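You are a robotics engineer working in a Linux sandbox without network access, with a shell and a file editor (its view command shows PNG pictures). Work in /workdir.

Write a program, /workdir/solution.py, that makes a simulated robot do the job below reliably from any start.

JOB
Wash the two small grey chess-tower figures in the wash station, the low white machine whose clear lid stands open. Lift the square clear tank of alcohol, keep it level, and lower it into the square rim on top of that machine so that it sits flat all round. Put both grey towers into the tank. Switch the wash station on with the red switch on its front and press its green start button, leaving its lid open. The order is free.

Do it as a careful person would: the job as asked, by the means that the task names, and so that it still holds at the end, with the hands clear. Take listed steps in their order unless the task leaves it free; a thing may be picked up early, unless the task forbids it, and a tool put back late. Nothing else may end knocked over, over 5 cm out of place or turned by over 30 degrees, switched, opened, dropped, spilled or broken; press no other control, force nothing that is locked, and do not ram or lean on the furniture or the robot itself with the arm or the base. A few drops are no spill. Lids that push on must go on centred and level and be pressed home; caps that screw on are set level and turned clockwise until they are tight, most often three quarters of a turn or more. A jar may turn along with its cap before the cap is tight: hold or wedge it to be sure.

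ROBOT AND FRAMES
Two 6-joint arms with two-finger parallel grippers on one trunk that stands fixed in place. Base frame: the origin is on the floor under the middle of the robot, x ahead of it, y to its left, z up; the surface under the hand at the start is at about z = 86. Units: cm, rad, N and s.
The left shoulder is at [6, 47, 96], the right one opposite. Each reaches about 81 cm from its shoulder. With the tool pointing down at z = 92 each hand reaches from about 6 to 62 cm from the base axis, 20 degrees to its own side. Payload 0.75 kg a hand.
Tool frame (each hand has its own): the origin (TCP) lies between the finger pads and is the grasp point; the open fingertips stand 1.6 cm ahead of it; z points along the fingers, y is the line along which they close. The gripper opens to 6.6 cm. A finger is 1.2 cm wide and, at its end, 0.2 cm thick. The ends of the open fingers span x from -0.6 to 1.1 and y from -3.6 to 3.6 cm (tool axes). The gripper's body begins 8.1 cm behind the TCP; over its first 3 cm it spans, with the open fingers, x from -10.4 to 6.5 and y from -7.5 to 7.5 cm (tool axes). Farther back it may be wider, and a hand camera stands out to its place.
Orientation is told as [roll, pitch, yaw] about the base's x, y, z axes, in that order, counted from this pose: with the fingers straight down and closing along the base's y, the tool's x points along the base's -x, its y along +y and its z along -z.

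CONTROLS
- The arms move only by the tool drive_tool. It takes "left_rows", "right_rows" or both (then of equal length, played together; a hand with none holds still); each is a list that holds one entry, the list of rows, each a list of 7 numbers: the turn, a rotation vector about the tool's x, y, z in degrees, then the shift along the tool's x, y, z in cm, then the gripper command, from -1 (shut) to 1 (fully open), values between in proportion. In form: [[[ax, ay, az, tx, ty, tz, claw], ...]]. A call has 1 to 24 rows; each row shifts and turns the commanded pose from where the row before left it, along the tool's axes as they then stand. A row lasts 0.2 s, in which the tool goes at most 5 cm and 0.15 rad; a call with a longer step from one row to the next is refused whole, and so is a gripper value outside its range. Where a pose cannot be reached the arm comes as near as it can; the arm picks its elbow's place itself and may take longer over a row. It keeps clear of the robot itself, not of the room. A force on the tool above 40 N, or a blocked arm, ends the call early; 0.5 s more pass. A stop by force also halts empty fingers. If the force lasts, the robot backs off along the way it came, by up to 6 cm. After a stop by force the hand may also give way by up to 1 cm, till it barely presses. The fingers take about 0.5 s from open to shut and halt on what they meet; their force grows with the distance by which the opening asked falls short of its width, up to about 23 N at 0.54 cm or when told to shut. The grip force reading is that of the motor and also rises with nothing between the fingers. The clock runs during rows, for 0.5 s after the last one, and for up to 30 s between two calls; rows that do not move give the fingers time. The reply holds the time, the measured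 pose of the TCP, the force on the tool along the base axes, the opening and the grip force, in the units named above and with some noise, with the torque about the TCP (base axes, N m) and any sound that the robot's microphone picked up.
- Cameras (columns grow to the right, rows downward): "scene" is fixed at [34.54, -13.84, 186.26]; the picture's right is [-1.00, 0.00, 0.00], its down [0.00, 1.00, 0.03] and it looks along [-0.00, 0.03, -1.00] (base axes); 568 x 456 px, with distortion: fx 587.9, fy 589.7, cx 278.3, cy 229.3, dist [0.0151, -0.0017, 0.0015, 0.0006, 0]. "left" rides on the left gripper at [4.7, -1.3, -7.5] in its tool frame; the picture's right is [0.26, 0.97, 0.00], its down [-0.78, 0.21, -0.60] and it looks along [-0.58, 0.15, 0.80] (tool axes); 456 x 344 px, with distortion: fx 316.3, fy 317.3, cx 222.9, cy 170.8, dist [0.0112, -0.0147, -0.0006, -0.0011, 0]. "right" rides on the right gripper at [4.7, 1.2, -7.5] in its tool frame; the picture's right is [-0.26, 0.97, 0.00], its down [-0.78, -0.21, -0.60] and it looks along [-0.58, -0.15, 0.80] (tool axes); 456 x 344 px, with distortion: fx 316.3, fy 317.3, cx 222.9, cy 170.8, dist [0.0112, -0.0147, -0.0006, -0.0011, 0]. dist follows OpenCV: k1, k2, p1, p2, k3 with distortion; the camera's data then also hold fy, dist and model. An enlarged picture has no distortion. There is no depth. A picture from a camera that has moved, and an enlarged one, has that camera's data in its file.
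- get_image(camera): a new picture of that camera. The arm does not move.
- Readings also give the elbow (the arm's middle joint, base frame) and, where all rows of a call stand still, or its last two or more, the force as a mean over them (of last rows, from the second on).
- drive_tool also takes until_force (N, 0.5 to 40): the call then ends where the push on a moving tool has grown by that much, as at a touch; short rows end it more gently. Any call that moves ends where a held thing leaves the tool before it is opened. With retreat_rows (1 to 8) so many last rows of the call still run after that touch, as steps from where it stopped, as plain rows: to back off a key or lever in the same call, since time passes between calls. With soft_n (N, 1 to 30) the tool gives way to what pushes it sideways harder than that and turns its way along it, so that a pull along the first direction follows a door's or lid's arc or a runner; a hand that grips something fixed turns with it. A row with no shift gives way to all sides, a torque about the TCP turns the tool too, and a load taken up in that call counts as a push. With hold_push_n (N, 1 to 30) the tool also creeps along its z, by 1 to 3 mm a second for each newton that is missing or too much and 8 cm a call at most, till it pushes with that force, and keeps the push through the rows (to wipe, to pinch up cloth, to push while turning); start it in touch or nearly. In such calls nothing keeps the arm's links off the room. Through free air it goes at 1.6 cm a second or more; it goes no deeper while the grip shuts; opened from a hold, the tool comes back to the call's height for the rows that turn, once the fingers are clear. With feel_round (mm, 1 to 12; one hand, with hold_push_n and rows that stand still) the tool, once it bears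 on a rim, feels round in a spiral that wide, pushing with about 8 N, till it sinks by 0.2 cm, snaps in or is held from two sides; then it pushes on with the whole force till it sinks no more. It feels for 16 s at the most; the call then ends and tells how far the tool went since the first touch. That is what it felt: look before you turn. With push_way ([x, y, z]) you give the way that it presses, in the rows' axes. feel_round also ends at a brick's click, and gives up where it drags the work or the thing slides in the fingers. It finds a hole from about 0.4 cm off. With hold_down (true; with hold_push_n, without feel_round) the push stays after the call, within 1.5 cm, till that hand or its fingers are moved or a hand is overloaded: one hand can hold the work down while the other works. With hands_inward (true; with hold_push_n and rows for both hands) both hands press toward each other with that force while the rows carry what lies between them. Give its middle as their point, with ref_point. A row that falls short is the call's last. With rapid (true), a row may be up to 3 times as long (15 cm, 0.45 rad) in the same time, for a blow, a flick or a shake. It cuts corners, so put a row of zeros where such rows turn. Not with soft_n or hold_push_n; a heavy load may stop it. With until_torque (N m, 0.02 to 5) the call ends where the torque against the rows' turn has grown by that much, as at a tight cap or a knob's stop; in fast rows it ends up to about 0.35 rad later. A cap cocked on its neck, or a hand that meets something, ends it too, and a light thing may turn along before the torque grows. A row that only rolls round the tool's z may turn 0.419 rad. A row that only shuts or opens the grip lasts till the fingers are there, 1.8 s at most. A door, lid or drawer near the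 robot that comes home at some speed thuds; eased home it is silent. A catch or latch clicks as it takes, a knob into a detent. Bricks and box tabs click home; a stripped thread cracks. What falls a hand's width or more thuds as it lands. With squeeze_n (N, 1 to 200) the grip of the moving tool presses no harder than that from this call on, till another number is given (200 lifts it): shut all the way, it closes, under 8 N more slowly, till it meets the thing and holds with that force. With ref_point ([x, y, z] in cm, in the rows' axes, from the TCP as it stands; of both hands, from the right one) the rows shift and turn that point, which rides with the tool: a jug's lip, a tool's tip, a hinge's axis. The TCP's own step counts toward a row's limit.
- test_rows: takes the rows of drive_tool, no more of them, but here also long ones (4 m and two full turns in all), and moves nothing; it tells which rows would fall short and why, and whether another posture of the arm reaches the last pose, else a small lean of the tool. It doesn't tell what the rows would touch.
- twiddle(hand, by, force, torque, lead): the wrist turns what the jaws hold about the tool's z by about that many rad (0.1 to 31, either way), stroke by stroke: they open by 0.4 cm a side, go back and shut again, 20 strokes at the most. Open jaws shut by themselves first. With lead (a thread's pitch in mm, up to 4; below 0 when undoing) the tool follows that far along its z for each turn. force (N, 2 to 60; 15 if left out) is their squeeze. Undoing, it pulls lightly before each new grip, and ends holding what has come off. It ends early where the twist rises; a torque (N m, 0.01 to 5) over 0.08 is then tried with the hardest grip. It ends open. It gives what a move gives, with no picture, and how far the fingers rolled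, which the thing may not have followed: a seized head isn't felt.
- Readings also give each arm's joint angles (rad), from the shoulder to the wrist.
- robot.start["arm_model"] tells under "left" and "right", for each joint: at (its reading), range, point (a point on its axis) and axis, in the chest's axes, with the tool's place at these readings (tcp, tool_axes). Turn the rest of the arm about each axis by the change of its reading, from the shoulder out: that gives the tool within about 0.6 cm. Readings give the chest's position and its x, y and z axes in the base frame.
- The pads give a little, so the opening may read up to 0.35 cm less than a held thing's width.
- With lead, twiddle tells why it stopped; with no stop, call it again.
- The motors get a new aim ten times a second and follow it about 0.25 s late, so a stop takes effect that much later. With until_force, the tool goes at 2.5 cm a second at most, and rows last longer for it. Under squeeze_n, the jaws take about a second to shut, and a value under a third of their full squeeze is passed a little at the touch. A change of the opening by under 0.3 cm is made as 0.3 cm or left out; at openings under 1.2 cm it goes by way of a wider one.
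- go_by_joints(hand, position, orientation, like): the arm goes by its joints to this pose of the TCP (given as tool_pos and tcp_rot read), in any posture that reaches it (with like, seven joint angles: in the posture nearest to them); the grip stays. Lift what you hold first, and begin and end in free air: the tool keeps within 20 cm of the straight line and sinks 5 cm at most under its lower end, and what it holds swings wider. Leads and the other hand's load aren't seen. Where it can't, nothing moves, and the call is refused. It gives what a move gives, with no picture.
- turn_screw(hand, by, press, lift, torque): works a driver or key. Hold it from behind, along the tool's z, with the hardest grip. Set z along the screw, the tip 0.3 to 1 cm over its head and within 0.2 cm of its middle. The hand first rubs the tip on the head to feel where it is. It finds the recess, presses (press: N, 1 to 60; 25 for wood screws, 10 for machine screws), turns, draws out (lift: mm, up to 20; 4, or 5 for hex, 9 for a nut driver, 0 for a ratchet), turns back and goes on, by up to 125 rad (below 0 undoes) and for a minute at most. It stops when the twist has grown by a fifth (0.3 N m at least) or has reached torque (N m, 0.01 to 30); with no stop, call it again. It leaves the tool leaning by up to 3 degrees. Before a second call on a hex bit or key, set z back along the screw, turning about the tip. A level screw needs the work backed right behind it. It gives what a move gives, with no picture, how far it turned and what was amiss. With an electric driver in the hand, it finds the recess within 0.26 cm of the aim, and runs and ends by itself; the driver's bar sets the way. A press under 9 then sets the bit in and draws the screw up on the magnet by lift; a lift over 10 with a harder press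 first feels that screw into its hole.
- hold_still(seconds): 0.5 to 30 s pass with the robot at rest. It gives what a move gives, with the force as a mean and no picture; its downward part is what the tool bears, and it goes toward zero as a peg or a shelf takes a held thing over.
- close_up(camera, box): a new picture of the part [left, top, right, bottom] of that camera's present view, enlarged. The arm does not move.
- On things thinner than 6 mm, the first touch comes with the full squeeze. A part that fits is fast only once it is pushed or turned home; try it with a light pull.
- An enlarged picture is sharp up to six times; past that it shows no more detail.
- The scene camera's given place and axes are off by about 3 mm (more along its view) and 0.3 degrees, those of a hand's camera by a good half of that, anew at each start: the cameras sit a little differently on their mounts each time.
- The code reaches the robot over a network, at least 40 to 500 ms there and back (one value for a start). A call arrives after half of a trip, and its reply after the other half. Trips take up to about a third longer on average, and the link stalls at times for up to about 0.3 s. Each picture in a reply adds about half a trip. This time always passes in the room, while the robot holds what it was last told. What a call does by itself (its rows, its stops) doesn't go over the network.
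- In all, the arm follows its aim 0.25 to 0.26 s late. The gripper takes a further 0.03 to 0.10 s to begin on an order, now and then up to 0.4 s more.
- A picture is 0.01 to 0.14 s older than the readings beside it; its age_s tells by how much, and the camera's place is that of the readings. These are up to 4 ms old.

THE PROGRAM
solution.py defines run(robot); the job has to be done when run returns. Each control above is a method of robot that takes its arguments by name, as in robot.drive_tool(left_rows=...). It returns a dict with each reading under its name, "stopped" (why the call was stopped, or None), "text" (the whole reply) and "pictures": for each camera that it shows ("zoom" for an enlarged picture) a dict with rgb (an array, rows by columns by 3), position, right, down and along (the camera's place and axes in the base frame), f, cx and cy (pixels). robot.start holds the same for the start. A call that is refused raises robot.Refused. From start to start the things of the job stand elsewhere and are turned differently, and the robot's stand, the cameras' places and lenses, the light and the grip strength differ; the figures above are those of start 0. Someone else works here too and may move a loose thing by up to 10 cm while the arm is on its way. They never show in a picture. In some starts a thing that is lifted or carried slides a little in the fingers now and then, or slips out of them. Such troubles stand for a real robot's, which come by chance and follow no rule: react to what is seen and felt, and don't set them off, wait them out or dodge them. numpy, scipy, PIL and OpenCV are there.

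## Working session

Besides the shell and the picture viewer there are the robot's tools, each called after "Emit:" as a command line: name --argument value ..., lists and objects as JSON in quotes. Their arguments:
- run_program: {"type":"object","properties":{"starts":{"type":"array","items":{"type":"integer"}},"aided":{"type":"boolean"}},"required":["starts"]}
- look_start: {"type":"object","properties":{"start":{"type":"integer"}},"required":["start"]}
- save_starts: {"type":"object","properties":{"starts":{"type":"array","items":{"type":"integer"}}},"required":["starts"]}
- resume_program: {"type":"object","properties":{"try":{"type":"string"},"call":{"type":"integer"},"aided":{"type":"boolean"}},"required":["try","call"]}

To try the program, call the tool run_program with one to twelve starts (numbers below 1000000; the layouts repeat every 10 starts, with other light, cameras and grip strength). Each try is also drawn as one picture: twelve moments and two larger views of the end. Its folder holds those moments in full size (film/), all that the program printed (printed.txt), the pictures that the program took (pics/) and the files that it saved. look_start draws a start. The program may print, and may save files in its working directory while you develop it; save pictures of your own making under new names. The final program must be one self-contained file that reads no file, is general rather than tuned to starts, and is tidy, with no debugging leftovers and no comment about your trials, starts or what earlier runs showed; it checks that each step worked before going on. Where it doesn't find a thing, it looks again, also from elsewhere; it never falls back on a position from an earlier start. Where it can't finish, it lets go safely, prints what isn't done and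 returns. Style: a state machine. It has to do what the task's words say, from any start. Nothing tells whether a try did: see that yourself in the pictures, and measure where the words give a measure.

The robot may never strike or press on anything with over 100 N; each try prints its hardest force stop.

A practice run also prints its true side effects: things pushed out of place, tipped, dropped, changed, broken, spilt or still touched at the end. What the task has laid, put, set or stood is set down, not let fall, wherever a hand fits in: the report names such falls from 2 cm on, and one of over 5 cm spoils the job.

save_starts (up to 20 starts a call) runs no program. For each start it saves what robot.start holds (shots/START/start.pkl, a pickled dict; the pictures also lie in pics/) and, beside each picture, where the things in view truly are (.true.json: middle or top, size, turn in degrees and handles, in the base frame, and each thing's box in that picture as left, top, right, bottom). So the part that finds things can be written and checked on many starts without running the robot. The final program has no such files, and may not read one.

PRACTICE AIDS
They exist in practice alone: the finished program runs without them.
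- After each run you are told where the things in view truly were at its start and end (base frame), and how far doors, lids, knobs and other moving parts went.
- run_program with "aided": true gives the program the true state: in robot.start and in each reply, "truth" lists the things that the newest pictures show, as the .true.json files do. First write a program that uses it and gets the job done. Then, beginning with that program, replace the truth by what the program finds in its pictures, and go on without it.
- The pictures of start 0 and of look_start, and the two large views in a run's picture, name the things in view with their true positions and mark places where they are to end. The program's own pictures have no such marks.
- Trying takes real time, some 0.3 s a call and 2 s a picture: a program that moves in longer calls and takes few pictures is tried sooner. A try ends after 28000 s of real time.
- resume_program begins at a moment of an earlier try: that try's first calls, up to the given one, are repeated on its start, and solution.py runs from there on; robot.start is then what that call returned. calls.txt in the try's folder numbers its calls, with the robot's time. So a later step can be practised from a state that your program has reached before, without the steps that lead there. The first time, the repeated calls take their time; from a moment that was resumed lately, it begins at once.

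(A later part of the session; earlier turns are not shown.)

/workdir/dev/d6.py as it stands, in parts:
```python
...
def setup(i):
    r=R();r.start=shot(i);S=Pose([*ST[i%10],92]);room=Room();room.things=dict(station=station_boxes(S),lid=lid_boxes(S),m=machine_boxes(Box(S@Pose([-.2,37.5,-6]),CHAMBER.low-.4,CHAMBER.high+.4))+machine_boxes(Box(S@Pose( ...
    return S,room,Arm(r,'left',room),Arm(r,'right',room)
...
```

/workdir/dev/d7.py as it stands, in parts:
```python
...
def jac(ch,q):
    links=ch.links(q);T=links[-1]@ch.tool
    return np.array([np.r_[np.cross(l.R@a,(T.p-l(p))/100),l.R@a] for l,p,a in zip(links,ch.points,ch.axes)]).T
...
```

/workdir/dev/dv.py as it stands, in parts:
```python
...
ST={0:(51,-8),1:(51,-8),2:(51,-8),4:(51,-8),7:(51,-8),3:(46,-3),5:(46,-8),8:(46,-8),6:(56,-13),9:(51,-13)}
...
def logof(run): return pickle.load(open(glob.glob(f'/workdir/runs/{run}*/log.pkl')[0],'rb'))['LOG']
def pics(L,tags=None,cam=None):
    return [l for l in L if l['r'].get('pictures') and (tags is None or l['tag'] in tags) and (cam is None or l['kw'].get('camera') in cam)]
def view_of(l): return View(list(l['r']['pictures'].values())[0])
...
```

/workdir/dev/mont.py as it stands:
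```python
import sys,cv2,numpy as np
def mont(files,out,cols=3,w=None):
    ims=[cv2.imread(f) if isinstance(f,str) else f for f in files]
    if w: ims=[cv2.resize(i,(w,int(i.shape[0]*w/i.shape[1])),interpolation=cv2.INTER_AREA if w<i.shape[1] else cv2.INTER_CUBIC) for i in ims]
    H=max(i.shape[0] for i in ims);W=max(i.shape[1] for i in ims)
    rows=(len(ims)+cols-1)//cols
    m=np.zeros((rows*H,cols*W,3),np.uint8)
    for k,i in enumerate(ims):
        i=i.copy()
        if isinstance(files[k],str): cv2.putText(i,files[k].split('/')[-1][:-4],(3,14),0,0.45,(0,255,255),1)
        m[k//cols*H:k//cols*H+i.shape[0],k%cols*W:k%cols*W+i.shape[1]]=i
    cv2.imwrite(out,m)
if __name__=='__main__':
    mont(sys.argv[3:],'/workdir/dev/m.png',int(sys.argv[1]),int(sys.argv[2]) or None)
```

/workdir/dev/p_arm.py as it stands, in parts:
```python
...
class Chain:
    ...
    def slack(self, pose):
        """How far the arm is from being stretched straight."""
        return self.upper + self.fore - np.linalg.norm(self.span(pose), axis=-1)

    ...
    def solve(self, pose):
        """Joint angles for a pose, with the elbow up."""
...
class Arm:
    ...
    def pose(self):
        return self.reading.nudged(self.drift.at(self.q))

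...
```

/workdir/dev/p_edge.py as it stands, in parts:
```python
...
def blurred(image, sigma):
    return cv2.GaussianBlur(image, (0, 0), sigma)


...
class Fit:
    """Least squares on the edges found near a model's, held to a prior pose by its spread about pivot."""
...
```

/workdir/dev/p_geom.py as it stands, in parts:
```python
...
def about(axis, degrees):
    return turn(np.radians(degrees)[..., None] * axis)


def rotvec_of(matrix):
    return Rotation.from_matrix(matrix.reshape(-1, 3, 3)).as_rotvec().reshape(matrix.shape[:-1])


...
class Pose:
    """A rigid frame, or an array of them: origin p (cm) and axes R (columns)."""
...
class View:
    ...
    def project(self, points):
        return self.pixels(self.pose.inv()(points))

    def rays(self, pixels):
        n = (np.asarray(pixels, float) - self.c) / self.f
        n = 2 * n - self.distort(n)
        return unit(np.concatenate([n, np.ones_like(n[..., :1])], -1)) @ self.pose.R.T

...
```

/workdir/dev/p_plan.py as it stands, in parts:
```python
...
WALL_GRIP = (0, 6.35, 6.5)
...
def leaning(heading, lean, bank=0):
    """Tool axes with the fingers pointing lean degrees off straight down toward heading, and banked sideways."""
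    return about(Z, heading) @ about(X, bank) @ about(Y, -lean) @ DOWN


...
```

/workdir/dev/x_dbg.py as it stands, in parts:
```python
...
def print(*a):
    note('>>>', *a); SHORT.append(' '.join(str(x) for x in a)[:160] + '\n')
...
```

```bash
cd /workdir/dev && cat x_dbg.py build.py dv.py fs.py rp.py nts.py sub.py; ls ../runs
```

```text
# ================================================================ development wrapper
import pickle, sys, io, traceback, time
np.set_printoptions(precision=2, suppress=True, linewidth=200)
LOG, OUT, SHORT, FITS = [], [], [], []
def note(*a):
    OUT.append(' '.join(str(x) for x in a) + '\n')
def print(*a):
    note('>>>', *a); SHORT.append(' '.join(str(x) for x in a)[:160] + '\n')
class Spy:
    def __init__(s, robot):
        s.robot = robot; s.start = robot.start; s.Refused = robot.Refused; s.tag = ''; s.last = robot.start; s.known = {}; s.n = 0; s.pics = 0
        s.truth = {}; s.see(robot.start)
    def see(s, r):
        for t in r.get('truth', []):
            s.truth[t['name']] = t
            if not any(w in t['name'] for w in ('wash', 'tower')): continue
            now = (t.get('centre'), t.get('tilt'), t.get('yaw') if 'tank' in t['name'] or t['name'] == 'wash station' else 0, t.get('now'))
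            if s.known.get(t['name']) != now and (t['name'] in s.known or 'station ' not in t['name']): note('     *', s.n, t['name'], now)
            s.known[t['name']] = now
    def __getattr__(s, name):
        def call(**kw):
            r = getattr(s.robot, name)(**kw); s.n += 1
            if 'left_tool_pos' in r: s.last = {k: v for k, v in r.items() if k not in ('pictures', 'truth')}
            LOG.append(dict(tag=s.tag, call=name, kw=kw, r=r, last=s.last, n=s.n))
            ex = [l for l in r['text'].split('\n') if l and not l.startswith(('t:', 'left_', 'right_', 'chest', 'right joints', 'left joints', 'stops so far'))]
            if name == 'drive_tool' and (ex or r['stopped']):
                note('   !', s.n, s.tag, r['t'], r['stopped'], ex)
                if r['stopped'] or 'click' not in str(ex): SHORT.append(f"! {s.n} {s.tag} {r['stopped']} {ex}"[:170] + '\n')
            if r.get('pictures'): s.pics += 1; s.see(r)
            return r
        return call
SPY = None
def overlay(fit, txt):
    view = fit.sights[0].view
    im = np.uint8(np.clip(view.rgb[:, :, ::-1] * np.where(view.free, 1.15, .7)[..., None], 0, 255)).copy()
    px = np.vstack([view.project(g.frame(fit.pose)(g.found.points)) for g in fit.sights])
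    for u, h, v in zip(px, fit.hit, fit.visible):
        if v: cv2.circle(im, tuple(np.int32(u * 16).tolist()), 16, (0, 200, 0) if h else (0, 0, 255), -1, cv2.LINE_AA, 4)
    cv2.putText(im, txt, (3, im.shape[0] - 6), 0, .5, (0, 255, 255), 1)
    FITS.append((SPY.n, txt, cv2.imencode('.jpg', im, [1, 88])[1]))
def watch_fit(name):
    f = globals()[name]
    def g(view, guess, *a, **k):
        fit = f(view, guess, *a, **k); d = fit.pose.minus(guess)
        if name != 'fit_tower' or guess.tilt < 45 or fit.share > .55:
            note('   ', SPY.n, name, '%.2f/%d' % (fit.share, fit.visible.sum()), 'at', fit.pose.p, 'moved', d[:3], np.degrees(d[3:]).round(1))
            overlay(fit, '%d %s %.2f/%d' % (SPY.n, name[4:], fit.share, fit.visible.sum()))
        return fit
    globals()[name] = g
for name in 'fit_station fit_tank fit_tower fit_tank_over_rim fit_panel'.split(): watch_fit(name)
def watch(owner, name, after):
    f = getattr(owner, name) if owner else globals()[name]
    def g(*a, **k):
        r = f(*a, **k); after(r, *a, **k); return r
    g.__name__ = name
    if owner: setattr(owner, name, g)
    else: globals()[name] = g
def arm_note(what):
    def after(r, a, *args, **k):
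        e = a.reading.minus(a.aim); L = SPY.last
        extra = 'miss %s' % args[0].minus(a.pose)[:3] if what == 'reach' else ''
        note('   ', SPY.n, a.side[0], what, r if r is not None else '', 'at', a.pose.p, extra, 'lag', e[:3].round(1), 'F', L[a.side + '_contact_force'], 'gap', a.gap, 'slack %.0f' % a.chain.slack(a.reading), 'clear %.1f' % a.clearance(a.q))
    return after
for name in ('reach', 'travel', 'set_fingers'): watch(Arm, name, arm_note(name))
_push = Arm.push
def push(a, *args, **k):
    r = _push(a, *args, **k)
    if sys._getframe(1).f_code.co_name != 'reach': arm_note('push')(r, a)
    return r
Arm.push = push
watch(Arm, 'learn', lambda r, a, *_: note('    drift', a.side, a.drift.at(a.q)[:3], np.degrees(a.drift.at(a.q)[3:]).round(1)))
watch(Pick, '__init__', lambda r, p, *_: note('    pick', p.arm.side, 'mark %.1f' % p.mark, 'lean', p.lean, 'bank', p.bank, 'heading %.0f' % wrapped(p.pose.yaw - 180, 360)))
watch(None, 'towers_in_tank', lambda r, v, k: note('    in tank', [k.inv()(p)[:2] for p in r]))
watch(None, 'spot_towers', lambda r, *_, **k: note('    spots', [p[:2] for p in r]))
watch(None, 'find_machines', lambda r, v, s, f: note('    front', f, 'machines', [(s.inv()(m.pose.p)[:2], m.high[2]) for m in r]))
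watch(None, 'plan_wall_grip', lambda r, *_: note('    grip', r[0].p, r[0].R[:, 2], 'seat yaw', r[1].yaw))
watch(None, 'changed_area', lambda r, *_: note('    changed', r))
watch(None, 'switch_slid', lambda r, *_: note('    slid', r))
watch(None, 'lettering', lambda r, *_: note('    letters', r))
watch(Job, 'watch_tank', lambda r, j, *_: note('    tank over seat', j.station.inv()(r.p), np.degrees(r.minus(j.seat)[3:]).round(1), 'middle', r(5 * Z) - j.station.p))
def staged(name):
    f = getattr(Job, name)
    def g(self, *a):
        SPY.tag = name; note(name, 'call', SPY.n, 't', SPY.last.get('t')); return f(self, *a)
    g.__name__ = name; setattr(Job, name, g)
for name in STATES: staged(name)
def run(robot):
    global SPY
    SPY = Spy(robot); t0 = time.process_time()
    try: main(SPY)
    except Exception: print(traceback.format_exc()[-160:]); note(traceback.format_exc())
    finally:
        if type(robot).__name__ != 'R': pickle.dump(dict(LOG=LOG, start=SPY.start), open('log.pkl', 'wb'))
        pickle.dump(FITS, open('fits.pkl', 'wb')); open('notes.txt', 'w').write(''.join(OUT))
        sys.stdout.write(''.join(SHORT[:12]) + f"t {SPY.last.get('t')} calls {SPY.n} pics {SPY.pics} cpu {time.process_time()-t0:.0f}\n")
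def main(robot): Job(robot).run()
"""build.py [clean] [extra files]: writes ../solution.py"""
import sys,re
parts='head geom edge station arm room scene tank panel plan job'.split()
s=''.join(open(f'/workdir/dev/p_{p}.py').read() for p in parts)
if 'clean' not in sys.argv:
    job=open('/workdir/dev/p_job.py').read()
    states=[m for m in 'recover finish orient survey_towers fetch_tower relay_tower dunk_tower survey_tank grip_tank lift_tank carry_tank seat_tank release_tank regrip_tank switch_on press_start calibrate_arms'.split() if f'def {m}(' in job]
    s+=f'\nSTATES={states}\n'+open('/workdir/dev/x_dbg.py').read()+''.join(open(f).read() for f in sys.argv[1:] if f.endswith('.py'))
open('/workdir/solution.py','w').write(s);compile(s,'solution','exec');print(len(s.split('\n')),'lines')
import sys,pickle,json,glob,time
sys.path.insert(0,'/workdir/dev')
from mont import mont
def load(*parts):
    for p in parts: exec(compile(open(f'/workdir/dev/p_{p}.py').read(),p,'exec'),globals())
import os;load(*[p for p in 'head geom edge station arm room scene tank panel plan'.split() if os.path.exists(f'/workdir/dev/p_{p}.py')])
np.set_printoptions(precision=2,suppress=True,linewidth=200)
R0=np.diag([-1.,1.,-1.])
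def tool_of(r,side): return Pose(r[side+'_tool_pos'],Rotation.from_euler('xyz',r[side+'_tcp_rot']).as_matrix()@R0)
def show(view,fits,s=1.5,txt=''):
    im=cv2.resize(np.uint8(view.rgb[:,:,::-1]*np.where(view.free,1,.6)[...,None]),None,fx=s,fy=s,interpolation=cv2.INTER_CUBIC)
    for f in fits:
        px=np.vstack([view.project(g.frame(f.pose)(g.found.points))+(0 if g.view is view else 1e4) for g in f.sights])
        for u,h,v in zip(px,f.hit,f.visible):
            if v:cv2.circle(im,tuple(np.int32(((u+.5)*s-.5)*16)),16,(0,200,0) if h else (0,0,255),-1,cv2.LINE_AA,4)
    cv2.putText(im,txt,(3,im.shape[0]-6),0,.5,(0,255,255),1)
    return im
def openmask(v,side):
    for poly in ([(0,165),(122,114),(145,145),(100,344),(0,344)],[(318,64),(456,70),(456,344),(450,344),(318,106)]):
        P=np.array(poly)
        if side=='left':P=np.stack([446-P[:,0],P[:,1]],1);P[P[:,0]==446,0]=456
        cv2.fillPoly(v.free,[np.int32(P)],0)
ST={0:(51,-8),1:(51,-8),2:(51,-8),4:(51,-8),7:(51,-8),3:(46,-3),5:(46,-8),8:(46,-8),6:(56,-13),9:(51,-13)}
TW={0:[(32.7,16),(37.3,6.9)],1:[(34.6,5.7),(48.7,15.4)],2:[(35.9,-6.7),(37,14.6)],3:[(30.2,4.6),(41.9,11.9)],4:[(31.9,-3.3),(51.8,8.5)],5:[(32.1,10.8),(50.3,10.4)],6:[(42.4,5.2),(56.3,3.9)],7:[(32,-4.5),(36,14.8)],8:[(28.2,15),(56.3,11.5)],9:[(44.7,10.4),(51.5,2.5)]}
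def shot(i): return pickle.load(open(f'/workdir/shots/{i}/start.pkl','rb'))
def bgr(v,s=1,gain=1): return cv2.resize(np.uint8(np.clip(v.rgb[:,:,::-1]*gain,0,255)),None,fx=s,fy=s,interpolation=cv2.INTER_CUBIC)
def line(im,v,a,b,s=1,col=(0,255,0)):
    u=v.project(np.linspace(a,b,8));cv2.polylines(im,[np.int32(((u+.5)*s-.5)*16)],False,col,1,cv2.LINE_AA,4)
def dot(im,v,p,s=1,col=(0,255,0),r=1.2):
    for u in v.project(np.reshape(p,(-1,3))):cv2.circle(im,tuple(np.int32(((u+.5)*s-.5)*16).tolist()),int(r*16),col,-1,cv2.LINE_AA,4)
def wire(im,v,box,s=1,col=(0,255,0)):
    c=box.corners()
    for i in range(8):
        for k in(1,2,4):
            if not i&k:line(im,v,c[i],c[i|k],s,col)
def logof(run): return pickle.load(open(glob.glob(f'/workdir/runs/{run}*/log.pkl')[0],'rb'))['LOG']
def pics(L,tags=None,cam=None):
    return [l for l in L if l['r'].get('pictures') and (tags is None or l['tag'] in tags) and (cam is None or l['kw'].get('camera') in cam)]
def view_of(l): return View(list(l['r']['pictures'].values())[0])
def sheet(P,cols=4,w=456,gain=1.2):
    ims=[]
    for l in P:
        im=bgr(view_of(l),1,gain);cv2.putText(im,f"{l['n']} {l['tag']}",(3,14),0,.5,(0,255,255),1);ims.append(im)
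    mont(ims,'/workdir/dev/m.png',cols,w)
"""fs.py RUN [cols width] [n or word ...]: sheet of a run's fits"""
import sys,pickle,glob,cv2
from mont import mont
f='/tmp/rp/fits.pkl' if sys.argv[1]=='rp' else glob.glob(f'/workdir/runs/{sys.argv[1]}*/fits.pkl')[0]
F=pickle.load(open(f,'rb'));sel=sys.argv[4:]
mont([cv2.imdecode(j,1) for n,t,j in F if not sel or str(n) in sel or t.split()[1] in sel],'/workdir/dev/m.png',int(sys.argv[2]),int(sys.argv[3]))
"""rp.py RUN: replays a logged run offline through the present solution.py"""
import sys,pickle,glob,os
class R:
    replay=1
    class Refused(Exception):pass
    def __init__(s,d):s.start=d['start'];s.L=d['LOG'];s.i=0
    def __getattr__(s,name):
        def call(**kw):
            if name=='drive_tool':
                l=s.L[s.i]
                if l['call']!='drive_tool':return dict(l['last'],stopped=None,text='')
            else:
                while s.L[s.i]['call']=='drive_tool':s.i+=1
                l=s.L[s.i];assert l['call']==name and l['kw']['camera']==kw['camera'],(s.i,l['call'],l['kw'],name,kw)
            s.i+=1;return l['r']
        return call
d=pickle.load(open(glob.glob(f'/workdir/runs/{sys.argv[1]}*/log.pkl')[0],'rb'))
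os.makedirs('/tmp/rp',exist_ok=True);os.chdir('/tmp/rp');g={};exec(compile(open('/workdir/solution.py').read(),'/workdir/solution.py','exec'),g);g['run'](R(d))
"""nt.py RUN from to [grep]"""
import sys,glob,re
f='/tmp/rp/notes.txt' if sys.argv[1]=='rp' else glob.glob(f'/workdir/runs/{sys.argv[1]}*/notes.txt')[0]
a,b=int(sys.argv[2]),int(sys.argv[3]);n=0
for l in open(f):
    m=re.match(r'\s+[*!]?\s*(\d+) ',l) or re.match(r'\w+ call (\d+)',l)
    if m:n=int(m.group(1))
    if a<=n<=b and (len(sys.argv)<5 or re.search(sys.argv[4],l)):print(re.sub(r'(?<=\[) | (?=\])|array|np\.float64','',re.sub(r' +',' ',l.strip()))[:170])
def sub(f,a,b,n=1):
    f='/workdir/dev/'+f;s=open(f).read(); assert s.count(a)==n,(f,a,s.count(a)); open(f,'w').write(s.replace(a,b))
002_start0
003_start0
004_start0
004_start4
004_start7
005_start4
006_start4
007_start4
007_start6
008_start4
009_start0
009_start4
009_start6
010_start4
011_start9
012_start0
013_start0
014_start0
```

```bash
cd /workdir/dev && python nts.py 014 85 135 && python fs.py 014 3 456 110 111 112 113 114 115 116 117 118 && cat c14.py d7.py
```

```text
85 r travel at [44.85 -28.78 102.79] lag [0.1 -0. -0.5] F [14.7, 8.0, 2.4] gap 2.35 slack 15 clear 3.1
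87 r reach True at [44.82 -28.56 103.57] miss [-0.03 -0.18 -0.23] lag [-0.1 0. -0.6] F [1.0, 1.1, -5.7] gap 2.35 slack 15 clear 3.5
* 88 sticky tower figure ([44.4, -28.1, 102.0], 1, 0, None)
changed 0.0
88 r reach True at [44.82 -28.56 103.57] miss [-0.03 -0.18 -0.23] lag [-0.1 0. -0.6] F [1.0, 1.1, -5.7] gap 2.35 slack 15 clear 3.5
90 r reach True at [44.75 -28.72 93.25] miss [0.04 -0.02 0.09] lag [0.1 0.1 -0.3] F [2.1, 0.7, 7.2] gap 2.35 slack 20 clear 1.2
91 r set_fingers at [44.78 -28.83 93.18] lag [0.1 0. -0.3] F [1.8, 1.4, 7.5] gap 3.86 slack 20 clear 1.1
92 r push True at [44.76 -28.99 102.82] lag [0. 0. -0.7] F [0.9, -0.5, -9.4] gap 3.86 slack 15 clear 3.1
survey_towers call 92 t 207.4
93 r travel at [20.18 -36.08 111.95] lag [0.2 -0.1 0.] F [7.0, 4.9, 7.1] gap 6.61 slack 22 clear 6.2
* 94 sticky tower figure ([44.5, -28.2, 91.2], 0, 0, None)
94 fit_station 0.91/216 at [51.21 -8.1 91.99] moved [0. -0. -0.] [-0. 0. -0.]
95 fit_tank 1.00/96 at [47.1 -28.81 85.98] moved [-0.52 0.27 -0.01] [0. 0. 0.2]
in tank [([2.25, 1.]), ([-2.25, 0.5])]
spots [([58.6 , -31.13]), ([63.68, -14.16])]
96 fit_tower 0.31/70 at [58.58 -30.87 86.] moved [-0.02 0.26 0.] [0. 0. 0.]
97 fit_tower 0.23/39 at [63.15 -15.59 86.] moved [-0.54 -1.43 -0.] [0. 0. 0.]
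survey_tank call 97 t 211.8
98 fit_station 0.91/216 at [51.21 -8.1 91.99] moved [-0. 0. -0.] [-0. 0. 0.]
99 fit_tank 1.00/96 at [47.1 -28.87 85.98] moved [-0.51 0.21 -0.01] [0. 0. 0.5]
in tank [([2.25, 1.]), ([-2.25, 0.75])]
100 l travel at [31.72 11.46 106.32] lag [-0.2 0.3 -0.5] F [-7.9, 13.3, -6.6] gap 6.58 slack 14 clear 6.0
101 fit_station 0.99/163 at [51.24 -8.17 91.97] moved [0.03 -0.08 -0.02] [0. -0.2 0.1]
drift left [0.53 0.96 -0.17] [-0.5 2.6 0.6]
grip_tank call 101 t 227.2
grip [0. 6.35 6.5] [0.39 0. -0.92] seat yaw 89.73299771453918
102 r travel at [43.74 -22.61 99.22] lag [-0.2 -0. -0.6] F [-10.5, -8.8, -3.2] gap 6.61 slack 16 clear 2.8
103 r reach True at [44.15 -22.45 99.71] miss [-0.21 -0.08 0.14] lag [0. 0. -0.7] F [-0.3, -0.5, -8.4] gap 6.61 slack 16 clear 3.4
changed 0.0
106 r reach True at [47.1 -22.55 92.42] miss [-0.03 0.04 0.06] lag [-0. 0.1 -0.2] F [1.9, 2.5, 6.3] gap 2.81 slack 17 clear 0.7
107 r set_fingers at [47.2 -22.75 92.36] lag [0.1 -0.1 -0.3] F [-5.1, -3.8, 5.4] gap 0.29 slack 17 clear -0.1
lift_tank call 107 t 238.5
108 r reach False at [46.7 -22.63 95.09] miss [0.5 -0.12 1.27] lag [-0.5 0.1 -1.6] F [-15.1, -13.0, -13.7] gap 0.41 slack 14 clear 2.6
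109 r reach True at [47.37 -22.78 98.92] miss [-0.16 0.03 1.19] lag [-0.4 0.1 -2.8] F [2.3, 1.8, -22.1] gap 0.41 slack 12 clear 3.9
110 r reach True at [47.6 -22.71 103.83] miss [-0.4 -0.05 0.04] lag [0.1 0.2 -2.9] F [2.4, 2.0, -20.0] gap 0.41 slack 10 clear 4.2
carry_tank call 110 t 247.6
113 r reach True at [45.2 -7.98 103.98] miss [-0.1 0.05 -0.11] lag [0.1 -0.2 -2.2] F [0.0, -0.8, -3.1] gap 0.41 slack 6 clear 3.8
seat_tank call 113 t 258.0
* 114 wash tank ([51.4, -7.5, 102.4], 1, -91.0, None)
* 114 sticky tower figure ([50.5, -9.9, 102.7], 1, 0, None)
* 114 washed tower figure ([50.5, -5.5, 102.6], 1, 0, None)
114 fit_station 0.88/101 at [51.21 -8.07 92.09] moved [-0. 0.03 0.1] [-0.2 0. 0.2]
114 fit_tank_over_rim 0.52/126 at [52.01 -7.85 97.27] moved [0.66 0.29 -0.36] [1.8 1. -1.3]
tank over seat [0.79 0.25 5.28] [1.5 0.7 -1.] middle [0.86 0.11 10.27]
115 r reach True at [44.18 -8.12 101.78] miss [0.06 -0.13 -0.25] lag [0. -0.1 -2.] F [-2.1, -3.5, -7.2] gap 0.41 slack 6 clear 1.1
* 116 wash tank ([50.3, -7.6, 100.0], 4, -90.0, None)
* 116 sticky tower figure ([49.4, -10.0, 100.4], 4, 0, None)
* 116 washed tower figure ([49.4, -5.6, 100.1], 4, 0, None)
116 fit_station 0.56/77 at [51.7 -7.97 92.12] moved [0.49 0.12 0.13] [0.3 -0.4 0.4]
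* 117 wash tank ([50.3, -7.6, 99.9], 5, -90.0, None)
* 117 sticky tower figure ([49.4, -10.1, 100.4], 5, 0, None)
* 117 washed tower figure ([49.3, -5.6, 100.0], 5, 0, None)
117 fit_station 0.51/77 at [51.3 -8.12 92.] moved [0.09 -0.02 0.01] [0.1 -0.1 0.1]
>>> seat_tank: the tank is not seen over the rim
recover call 117 t 262.5
118 r reach True at [44.12 -8.01 104.18] miss [0.07 -0.11 0.26] lag [-0.1 0. -2.2] F [-21.6, -19.7, -21.1] gap 0.41 slack 5 clear 3.5
! 119 recover 269.4 stopped in row 4 (right hand): the force on the tool passed its limit at 40 N (the readings are from after the stop); the commanded pose is now the me
>>> recover: the tank did not get to its place
finish call 119 t 269.4
120 l travel at [19.75 36.3 112.] lag [-0.2 0.3 0.] F [4.9, -6.2, 8.8] gap 6.58 slack 22 clear 6.1
121 r push True at [43.97 -8.48 100.81] lag [0.2 0.1 0.2] F [1.4, 1.8, -3.6] gap 0.41 slack 6 clear -0.3
122 r set_fingers at [44.3 -8.36 100.78] lag [0.5 0.2 0.2] F [15.9, 13.6, 5.2] gap 2.81 slack 6 clear -0.6
123 r push True at [43.54 -10.69 108.42] lag [0.3 -0. 0.1] F [-0.8, 1.6, -8.4] gap 2.81 slack 4 clear 6.0
124 r travel at [20.32 -36.45 111.88] lag [0.4 -0.4 -0.1] F [5.1, 4.7, 6.5] gap 6.61 slack 23 clear 6.2
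>>> Not done: the tank does not sit in the rim; the station is not switched on; the start button is not pressed.
from dv import *
import dv,copy
def data():
    for run,tag,d,S,t in pickle.load(open('rim.pkl','rb')):
        v=View.__new__(View);v.__dict__.update(d);v.pose=Pose(*d['pose']);yield run,tag,v,Pose(*S),t
def prep(v,S,G):
    f=fit_station(v,S,spread_of(.25,.25,.6,.6),v.pose.p,.5,Box(S.inv()@G,(-6.5,-6.5,0),(6.5,6.5,10)));v.pose=S@f.pose.inv()@v.pose;hide_black(v)
    for k in(1,2):v.hide(Box(S@Pose(R=about(Z,90*k)),(RIM_IN,-RIM_OUT,0),(RIM_OUT,RIM_OUT,RIM_HEIGHT)).corners())
    return f
if __name__=='__main__':
  ims=[];rng=np.random.default_rng(int(sys.argv[1]) if len(sys.argv)>1 else 0)
  for i,(run,tag,v,S,t) in enumerate(data()):
    if t['tilt']>8 or tag=='end':continue
    dv.FAR_LEVEL=7.35 if run=='011' else 7.08
    K=Pose(np.array(t['centre'])-[0,0,5],about(Z,wrapped(t['yaw'],90)));G=K.nudged(rng.normal(size=6)*spread_of(.4,.4,1.5,1.5));vs=[]
    g=prep(v,S,G);f=fit_tank_over_rim(v,G,spread_of(.5,.5,2,2));n=np.cumsum([len(s.pixels) for s in f.sights])[:-1]
    print(i,run[-1],tag[:5],'st %.2f %d'%(g.share,g.visible.sum()),'%.2f'%f.share,[int(h.sum()) for h in np.split(f.hit,n)],f.pose(5*Z)-t['centre'],np.degrees(rotvec_of(f.pose.R@K.R.T)).round(1),'tilt',t['tilt'],'z',round(t['centre'][2]-97,1),[round(float(np.median(m[h])),1) if h.any() else None for m,h in zip(np.split(f.miss,n),np.split(f.hit,n))])
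    ims+=[cv2.convertScaleAbs(show(v,[f],1.5,str(i)),alpha=1.3)]
  mont([ims[int(k)] for k in sys.argv[2:]] or ims[::4],'m.png',3,620)
from dv import *
def jac(ch,q):
    links=ch.links(q);T=links[-1]@ch.tool
    return np.array([np.r_[np.cross(l.R@a,(T.p-l(p))/100),l.R@a] for l,p,a in zip(links,ch.points,ch.axes)]).T
def torques(run,side='right'):
    d=pickle.load(open(glob.glob(f'/workdir/runs/{run}*/log.pkl')[0],'rb'));ch=Chain(d['start'],side);out=[];q0=ch.rest
    for l in d['LOG']:
        if l.get('call')!='drive_tool' or side+'_rows' not in l['kw']:continue
        r=l['r'];q=np.array(r[side+'_joint angles'])[JOINTS];J=jac(ch,q);W=np.r_[r[side+'_contact_force'],r[side+'_ft_torque']]
        out.append((l['n'],l['tag'],J.T@W,q-q0,r[side+'_finger_gap'],W,ch.slack(ch.forward(q)),J));q0=q
    return out
if __name__=='__main__':
  for run in('014','011','008'):
    o=torques(run);t=np.array([x[2] for x in o]);ld=np.array([.35<x[4]<.6 for x in o]);ok=np.array([x[1] not in('slide','press','switch','button') for x in o])
    print(run,'free',np.percentile(t[~ld&ok],(3,97),axis=0).T.ravel(),'\n   load',np.percentile(t[ld],(0,100),axis=0).T.ravel())
  for x in torques('014'):
    if 105<x[0]<121:print(x[0],x[1][:6],'tau',x[2][:5],'dq',x[3][:3].round(3),'F',x[5][:3],'%.0f'%np.linalg.norm(x[5][:3]),'slack %.1f'%x[6])
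```

View /workdir/dev/m.png

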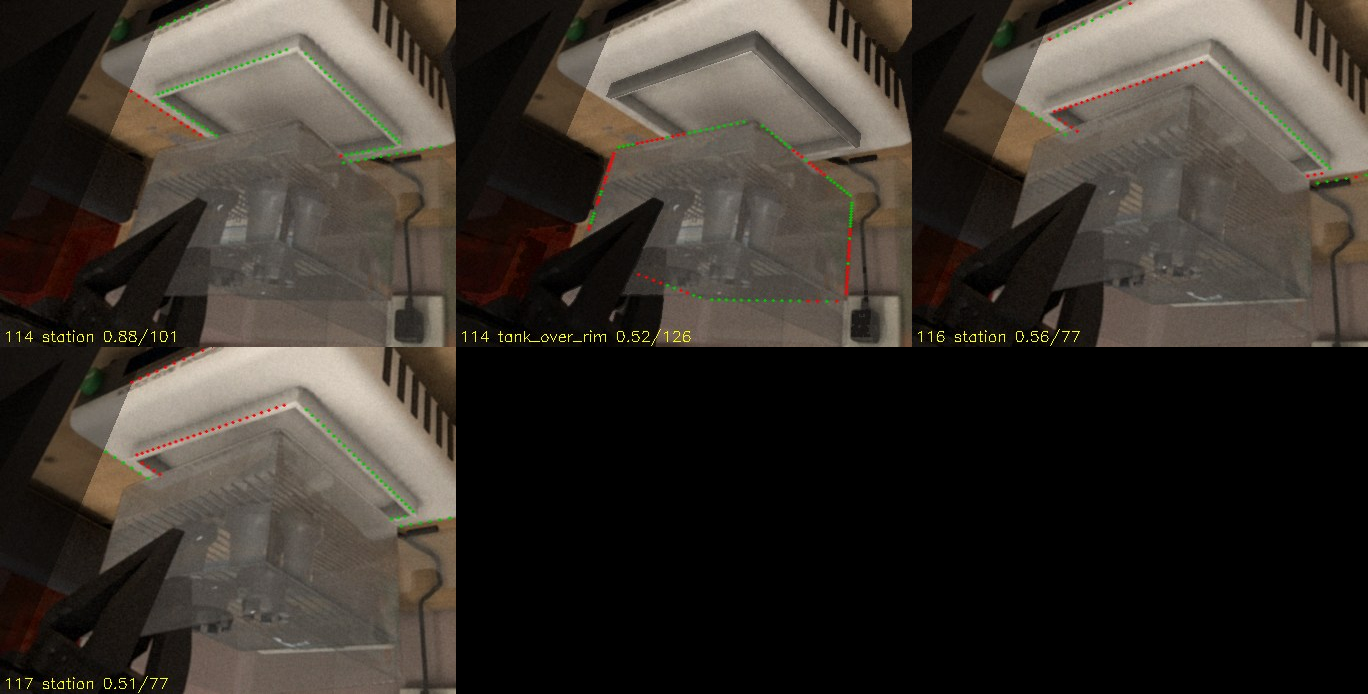

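```bash
cd /workdir/dev && cat > f1.py <<'EOF'
from dv import *
L=logof('014')
P=[l for l in pics(L) if l['n'] in (101,114,116,117)]
V=[view_of(l) for l in P]
for l,v in zip(P,V):
    p=list(l['r']['pictures'].values())[0]
    print(l['n'],l['kw'],v.size,v.f,v.c,v.pose.p,np.degrees(rotvec_of(v.pose.R@V[0].pose.R.T)),p.get('age_s'),l['last']['left_tool_pos'],l['last']['left_joint angles'])
# warp all to the view of 114
ref=V[1];ys,xs=np.mgrid[:ref.size[1],:ref.size[0]];d=ref.rays(np.stack([xs,ys],-1).astype(float))
ims=[]
for v in V:
    px=v.project(v.pose.p+30*d.reshape(-1,3)).reshape(d.shape[:2]+(2,)).astype(np.float32)
    im=cv2.remap(v.rgb,px,None,cv2.INTER_CUBIC);ims.append(im)
g=[blurred(i.mean(2),1) for i in ims]
for k in (0,2,3):
    for name,(a,b,c,e) in dict(vent=(330,0,456,90),rim=(170,20,330,80),plug=(370,250,456,340)).items():
        print(k,name,cv2.phaseCorrelate(g[1][b:e,a:c].astype(float),g[k][b:e,a:c].astype(float),cv2.createHanningWindow((c-a,e-b),cv2.CV_64F)))
mont([cv2.resize(np.uint8(np.clip(i[:200,100:,::-1]*1.3,0,255)),None,fx=2,fy=2) for i in ims],'m.png',2,712)
EOF
python f1.py
```

```text
101 {'camera': 'left'} [456 344] [316.3 317.3] [222.9 170.8] [ 25.57  15.2  111.64] [0. 0. 0.] 0.09 [31.22, 10.56, 106.54] [0.979, 0.023, 0.0, 1.576, -0.035, 1.148, 0.108]
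114 {'camera': 'left', 'box': [42, 116, 305, 335]} [456 347] [502.7 502.7] [305.9  86.7] [ 25.66  14.94 111.73] [-0.27 -0.27 -0.13] 0.068 [31.32, 10.17, 106.63] [0.983, 0.033, 0.0, 1.564, -0.035, 1.145, 0.108]
116 {'camera': 'left', 'box': [55, 116, 305, 306]} [456 347] [578.4 578.4] [305.8 100.1] [ 25.66  14.93 111.71] [-0.26 -0.26 -0.14] 0.089 [31.32, 10.16, 106.61] [0.983, 0.033, 0.0, 1.564, -0.035, 1.145, 0.108]
117 {'camera': 'left', 'box': [55, 116, 305, 306]} [456 347] [578.4 578.4] [305.8 100.1] [ 25.66  14.92 111.71] [-0.25 -0.26 -0.14] 0.079 [31.32, 10.16, 106.61] [0.983, 0.033, 0.0, 1.564, -0.035, 1.145, 0.108]
0 vent ((-2.500493313355932, 0.6790319856959357), 0.5911087478238248)
0 rim ((-0.5026785318682272, 0.977015504503445), 0.28440458513152983)
0 plug ((-1.7151481238294934, 0.14351371466156593), 1.0876313662503847)
2 vent ((-0.02763129053144553, 0.16957477135484567), 0.9016029191410169)
2 rim ((0.0020886476596899683, 0.054298700536595135), 0.8390982288775837)
2 plug ((-0.352656934049314, 0.18599949625235013), 0.3226596815773968)
3 vent ((0.04304071608736848, 0.11280498556652674), 0.8475635739843627)
3 rim ((-0.05126042367967898, 0.03309234414923523), 0.8473945909990457)
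3 plug ((-0.1598904900900564, 0.1257012860030713), 0.3477543212498276)
```

View /workdir/dev/m.png

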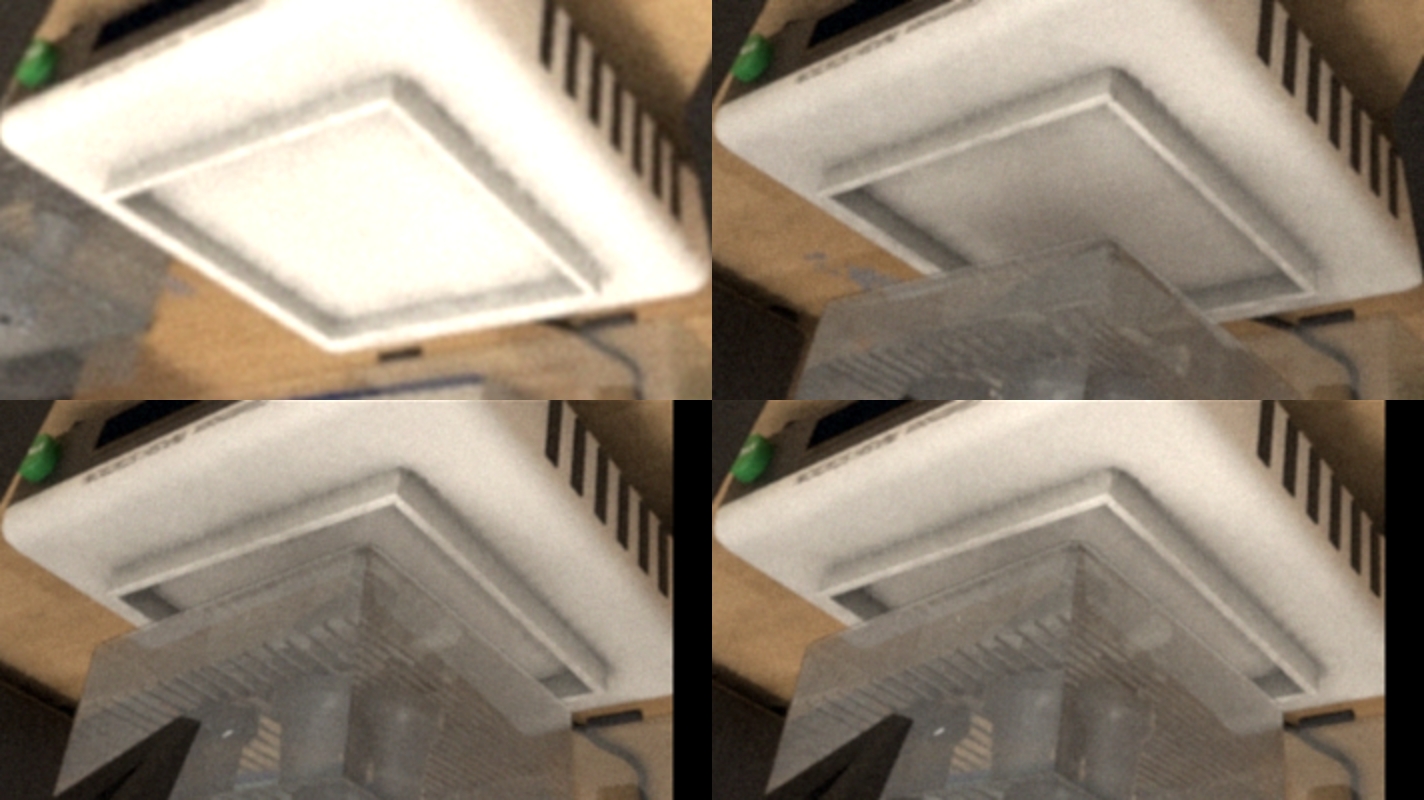

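```bash
cd /workdir/dev && python d7.py && cat d6.py && python - <<'EOF'
from dv import *
L=logof('014')
for l in L:
    if l['n'] in (119,): print(l['r']['text'][:1500]); print(np.array(l['kw']['right_rows'][0])[:6])
EOF
```

```text
014 free [-0.83  0.53 -2.81  4.65 -4.55  6.17 -0.16  0.46 -3.26  4.41 -0.06  0.06] 
   load [-1.47  1.94  2.61  9.66  1.78 12.25 -0.29  1.76 -0.71  6.85  0.22  0.35]
011 free [-1.07  0.5  -8.23  4.22 -8.94  6.26 -0.85  0.29 -2.85  4.58 -0.07  0.19] 
   load [-1.28  2.26  2.48  8.9   1.28 12.03 -0.73  2.41 -2.19  6.67  0.14  0.34]
008 free [ -1.21   0.82 -14.02   3.61 -11.15   5.07  -0.55   0.69  -3.1    4.04  -0.06   0.12] 
   load [-2.78  1.63 -0.13  9.39 -3.18 10.75 -1.97  1.98 -4.07  6.57  0.13  0.44]
106 grip_t tau [ 0.49 -2.68 -2.62 -0.07 -0.53] dq [-0.01  0.01  0.  ] F [1.9 2.5 6.3] 7 slack 16.8
107 grip_t tau [-0.31 -2.36  0.12  0.1   0.83] dq [-0.  0.  0.] F [-5.1 -3.8  5.4] 8 slack 16.8
108 lift_t tau [-1.47  5.81  9.2   1.69  3.44] dq [ 0.05  0.02 -0.13] F [-15.1 -13.  -13.7] 24 slack 14.2
109 lift_t tau [ 0.24  9.66  5.78  1.76 -0.71] dq [-0.01 -0.02 -0.1 ] F [  2.3   1.8 -22.1] 22 slack 12.2
110 lift_t tau [ 0.3   8.9   5.38  1.71 -0.64] dq [-0.   -0.02 -0.13] F [  2.4   2.  -20. ] 20 slack 10.0
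111 carry_ tau [-0.27  6.35  8.77  0.49  4.53] dq [ 0.07  0.01 -0.05] F [-11.4 -11.1 -14. ] 21 slack 9.1
112 carry_ tau [ 1.94  9.2  12.25 -0.24  6.68] dq [-0.03  0.16 -0.24] F [-21.9 -16.6 -20.9] 35 slack 5.7
113 carry_ tau [-0.14  2.61  2.17  0.15  1.24] dq [0.   0.01 0.  ] F [ 0.  -0.8 -3.1] 3 slack 5.7
115 seat_t tau [-0.56  3.82  3.42  0.09  1.25] dq [0.02 0.02 0.03] F [-2.1 -3.5 -7.2] 8 slack 6.1
118 recove tau [ 1.    9.08 12.14 -0.29  6.85] dq [ 0.01  0.01 -0.1 ] F [-21.6 -19.7 -21.1] 36 slack 4.9
119 recove tau [ 1.8   9.25 12.12  0.09  6.4 ] dq [0.01 0.01 0.08] F [-21.8 -17.3 -19.6] 34 slack 5.8
from dv import *
import dv
class R:pass
def setup(i):
    r=R();r.start=shot(i);S=Pose([*ST[i%10],92]);room=Room();room.things=dict(station=station_boxes(S),lid=lid_boxes(S),m=machine_boxes(Box(S@Pose([-.2,37.5,-6]),CHAMBER.low-.4,CHAMBER.high+.4))+machine_boxes(Box(S@Pose([-.2,-42.3,-6]),PRINTER.low-.4,PRINTER.high+.4)))
    return S,room,Arm(r,'left',room),Arm(r,'right',room)
if __name__=='__main__':
  b=dv.best_of
  def bo(m,w):
    o=grid(np.arange(4)*90,(0,180),(10,16,23,30),np.arange(4)*90);k=np.argsort(-m)[:4];print('   ',[(*o[j].astype(int).tolist(),round(float(m[j]),1)) for j in k]);return m.argmax()
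  dv.best_of=bo
  for i in(0,3,5,6,9):
   for d,yaw in(((0,0),0),((-7,0),0),((7,0),0),((-9,4),20)):
    S,room,L,Ra=setup(i);K=S@Pose([-4+d[0],-21+d[1],-6],about(Z,yaw));room.things['tank']=tank_boxes(K);room.things['w']=[Box(K@Pose([x,0,2.55]),TOWER.low,TOWER.high) for x in(2.5,-2.5)]
    print(i,d,end='');plan_wall_grip(Ra,K,S)
t: 269.4
left_tool_pos: [31.3, 10.18, 106.54]
left_tcp_rot: [-0.007, -0.398, -0.881]
left_contact_force: [-1.8, 4.7, -4.5]
left_ft_torque: [-0.27, -0.11, -0.02]
left_finger_gap: 6.58
left_grip_force: 0.0
left_joint angles: [0.983, 0.035, 0.0, 1.564, -0.035, 1.147, 0.108]
left_elbow: [9.9, 41.2, 125.79]
right_tool_pos: [43.43, -8.37, 101.14]
right_tcp_rot: [0.005, -0.309, 1.438]
right_contact_force: [-21.8, -17.3, -19.6]
right_ft_torque: [0.34, 0.5, -0.14]
right_finger_gap: 0.41
right_grip_force: 22.8
right_joint angles: [0.726, 0.48, 0.0, 1.082, 0.209, 1.353, -0.735]
right_elbow: [20.31, -34.3, 119.92]
right joints allow a turn about the tool's z of: [3.665, -2.269]
chest position: [0.01, -0.0, 96.0]
chest axes: [[1.0, 0.0, -0.0002], [0.0, 1.0, 0.0], [0.0002, 0.0, 1.0]]
stops so far: 1, the hardest at 40 N
stopped in row 4 (right hand): the force on the tool passed its limit at 40 N (the readings are from after the stop); the commanded pose is now the measured one
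[[ 1.86 -0.72  2.15  0.03  0.19 -1.2  -1.  ]
 [ 0.88  0.22  2.34  0.28  0.07 -0.1  -1.  ]
 [ 0.88  0.22  2.34  0.29  0.04 -0.1  -1.  ]
 [ 0.88  0.22  2.34  0.29  0.02 -0.1  -1.  ]
 [ 0.88  0.22  2.34  0.29 -0.01 -0.09 -1.  ]
 [ 0.88  0.23  2.33  0.29 -0.03 -0.09 -1.  ]]
```

```bash
cd /workdir/dev && cat > f2.py <<'EOF'
from d6 import *
from d7 import jac
tau=np.array([1.9,9.2,12.2,0,6.8,.3])
for i in(0,3,5,6,9):
    S,room,L,Ra=setup(i)
    for name,q in(('front',90),('right',180)):
      for lean in(23,30,35):
        out=[]
        for h in(0,2.6,3.5,5.5):
            way=0 if q==90 else 180
            P=(S@Pose([0,0,h],about(Z,q)))@Pose(WALL_GRIP,leaning(way,lean))
            qq=Ra.chain.solve(P);W=np.linalg.solve(jac(Ra.chain,qq).T,tau)
            out.append('%4.1f/%2.0f'%(Ra.chain.slack(P),np.linalg.norm(W[:3])))
        print(i,ST[i],name,lean,*out,qq.round(1))
EOF
python f2.py; python d6.py | head -8
```

```text
0 (51, -8) front 23  6.7/32  5.6/34  5.2/36  4.3/39 [ 0.7  0.5  1.   0.3  1.4 -0.9]
0 (51, -8) front 30  8.3/30  7.3/32  6.9/32  6.0/34 [ 0.6  0.4  1.1  0.4  1.3 -1. ]
0 (51, -8) front 35  9.5/29  8.5/31  8.1/31  7.2/33 [ 0.6  0.4  1.2  0.5  1.2 -1.1]
0 (51, -8) right 23  6.8/33  5.8/35  5.4/36  4.5/39 [ 0.7  0.5  1.  -0.3  1.4  0.7]
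0 (51, -8) right 30  8.8/31  7.7/33  7.3/33  6.4/35 [ 0.8  0.4  1.1 -0.4  1.2  0.8]
0 (51, -8) right 35 10.1/31  9.1/32  8.7/33  7.8/34 [ 0.8  0.4  1.2 -0.5  1.1  0.9]
3 (46, -3) front 23  6.9/31  5.8/33  5.5/35  4.5/38 [ 0.8  0.5  1.   0.3  1.4 -0.8]
3 (46, -3) front 30  8.8/29  7.7/30  7.3/31  6.4/33 [ 0.8  0.4  1.1  0.4  1.2 -0.8]
3 (46, -3) front 35 10.1/28  9.1/29  8.7/30  7.8/31 [ 0.8  0.4  1.2  0.5  1.1 -0.9]
3 (46, -3) right 23  6.8/33  5.7/36  5.3/37  4.4/40 [ 0.9  0.5  1.  -0.3  1.4  0.9]
3 (46, -3) right 30  8.5/32  7.5/34  7.1/34  6.2/36 [ 0.9  0.4  1.1 -0.4  1.3  1. ]
3 (46, -3) right 35  9.7/33  8.7/34  8.3/34  7.4/35 [ 0.9  0.4  1.2 -0.5  1.2  1. ]
5 (46, -8) front 23 10.2/26  9.0/28  8.6/28  7.7/30 [ 0.7  0.4  1.2  0.3  1.3 -0.9]
5 (46, -8) front 30 11.9/26 10.8/27 10.4/27  9.5/28 [ 0.7  0.3  1.3  0.4  1.2 -1. ]
5 (46, -8) front 35 13.2/26 12.1/26 11.7/27 10.7/27 [ 0.7  0.3  1.4  0.5  1.1 -1. ]
5 (46, -8) right 23 10.2/29  9.1/30  8.6/30  7.7/32 [ 0.8  0.3  1.2 -0.3  1.3  0.8]
5 (46, -8) right 30 12.0/29 10.9/30 10.5/30  9.5/31 [ 0.8  0.3  1.3 -0.4  1.2  0.9]
5 (46, -8) right 35 13.3/30 12.2/30 11.8/30 10.8/31 [ 0.9  0.3  1.4 -0.5  1.1  1. ]
6 (56, -13) front 23  5.5/35  4.5/38  4.1/40  3.2/45 [ 0.5  0.6  0.9  0.3  1.5 -1. ]
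6 (56, -13) front 30  6.9/33  5.9/35  5.6/36  4.7/39 [ 0.5  0.5  1.   0.5  1.4 -1.1]
6 (56, -13) front 35  7.9/32  6.9/34  6.6/35  5.7/37 [ 0.5  0.5  1.1  0.6  1.3 -1.2]
6 (56, -13) right 23  6.0/34  4.9/37  4.5/39  3.6/43 [ 0.6  0.5  0.9 -0.2  1.4  0.6]
6 (56, -13) right 30  8.0/32  7.0/33  6.6/34  5.7/36 [ 0.6  0.5  1.1 -0.3  1.2  0.7]
6 (56, -13) right 35  9.5/31  8.5/32  8.1/32  7.2/34 [ 0.6  0.4  1.2 -0.4  1.1  0.7]
9 (51, -13) front 23  9.4/27  8.3/29  7.9/30  6.9/31 [ 0.6  0.4  1.2  0.3  1.4 -1. ]
9 (51, -13) front 30 10.9/27  9.8/28  9.4/29  8.5/30 [ 0.6  0.3  1.3  0.5  1.3 -1.1]
9 (51, -13) front 35 12.0/27 10.9/28 10.5/28  9.6/29 [ 0.5  0.3  1.3  0.6  1.2 -1.2]
9 (51, -13) right 23  9.7/28  8.6/30  8.2/30  7.2/32 [ 0.6  0.4  1.2 -0.2  1.3  0.7]
9 (51, -13) right 30 11.7/28 10.6/29 10.2/29  9.3/30 [ 0.7  0.3  1.3 -0.4  1.1  0.8]
9 (51, -13) right 35 13.2/29 12.1/29 11.7/29 10.7/30 [ 0.7  0.3  1.4 -0.4  1.   0.8]
0 (0, 0)    [(0, 0, 30, 90, -2.8), (0, 0, 23, 90, -5.1), (0, 0, 16, 90, -8.5), (90, 180, 16, 90, -9.0)]
0 (-7, 0)    [(0, 0, 30, 90, -2.8), (180, 180, 30, 0, -4.7), (0, 0, 23, 90, -5.1), (180, 180, 23, 0, -7.3)]
0 (7, 0)    [(0, 0, 30, 90, -2.8), (0, 0, 23, 90, -5.1), (0, 0, 16, 90, -8.5), (90, 180, 16, 90, -9.0)]
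0 (-9, 4)    [(0, 0, 30, 90, -2.8), (0, 0, 23, 90, -5.0), (180, 180, 23, 0, -5.4), (180, 180, 30, 0, -5.8)]
3 (0, 0)    [(0, 0, 30, 90, -2.3), (0, 0, 23, 90, -4.7), (0, 0, 16, 90, -8.5), (90, 180, 16, 90, -9.0)]
3 (-7, 0)    [(0, 0, 30, 90, -2.3), (0, 0, 23, 90, -4.7), (180, 180, 30, 0, -4.8), (180, 180, 23, 0, -7.4)]
3 (7, 0)    [(0, 0, 30, 90, -2.3), (0, 0, 23, 90, -4.7), (0, 0, 16, 90, -8.5), (90, 180, 16, 90, -9.0)]
3 (-9, 4)    [(0, 0, 30, 90, -2.3), (180, 0, 30, 270, -3.6), (0, 0, 23, 90, -4.6), (180, 0, 23, 270, -4.8)]
```

```bash
cd /workdir/dev
python - <<'EOF'
from dv import *
for run in('007_start4','007_start6','009_start0','009_start6','010','011'):
    try:L=logof(run)
    except Exception as e:print(run,e);continue
    print(run,[(l.get('n'),l['tag'],l['call'][:3]) for l in pics(L,cam=['scene'])][-14:])
EOF
```

```text
Traceback (most recent call last):
  File "<stdin>", line 5, in <module>
  File "/workdir/dev/dv.py", line 38, in pics
    return [l for l in L if l['r'].get('pictures') and (tags is None or l['tag'] in tags) and (cam is None or l['kw'].get('camera') in cam)]
                                                                                                              ~^^^^^^
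KeyError: 'kw'
```

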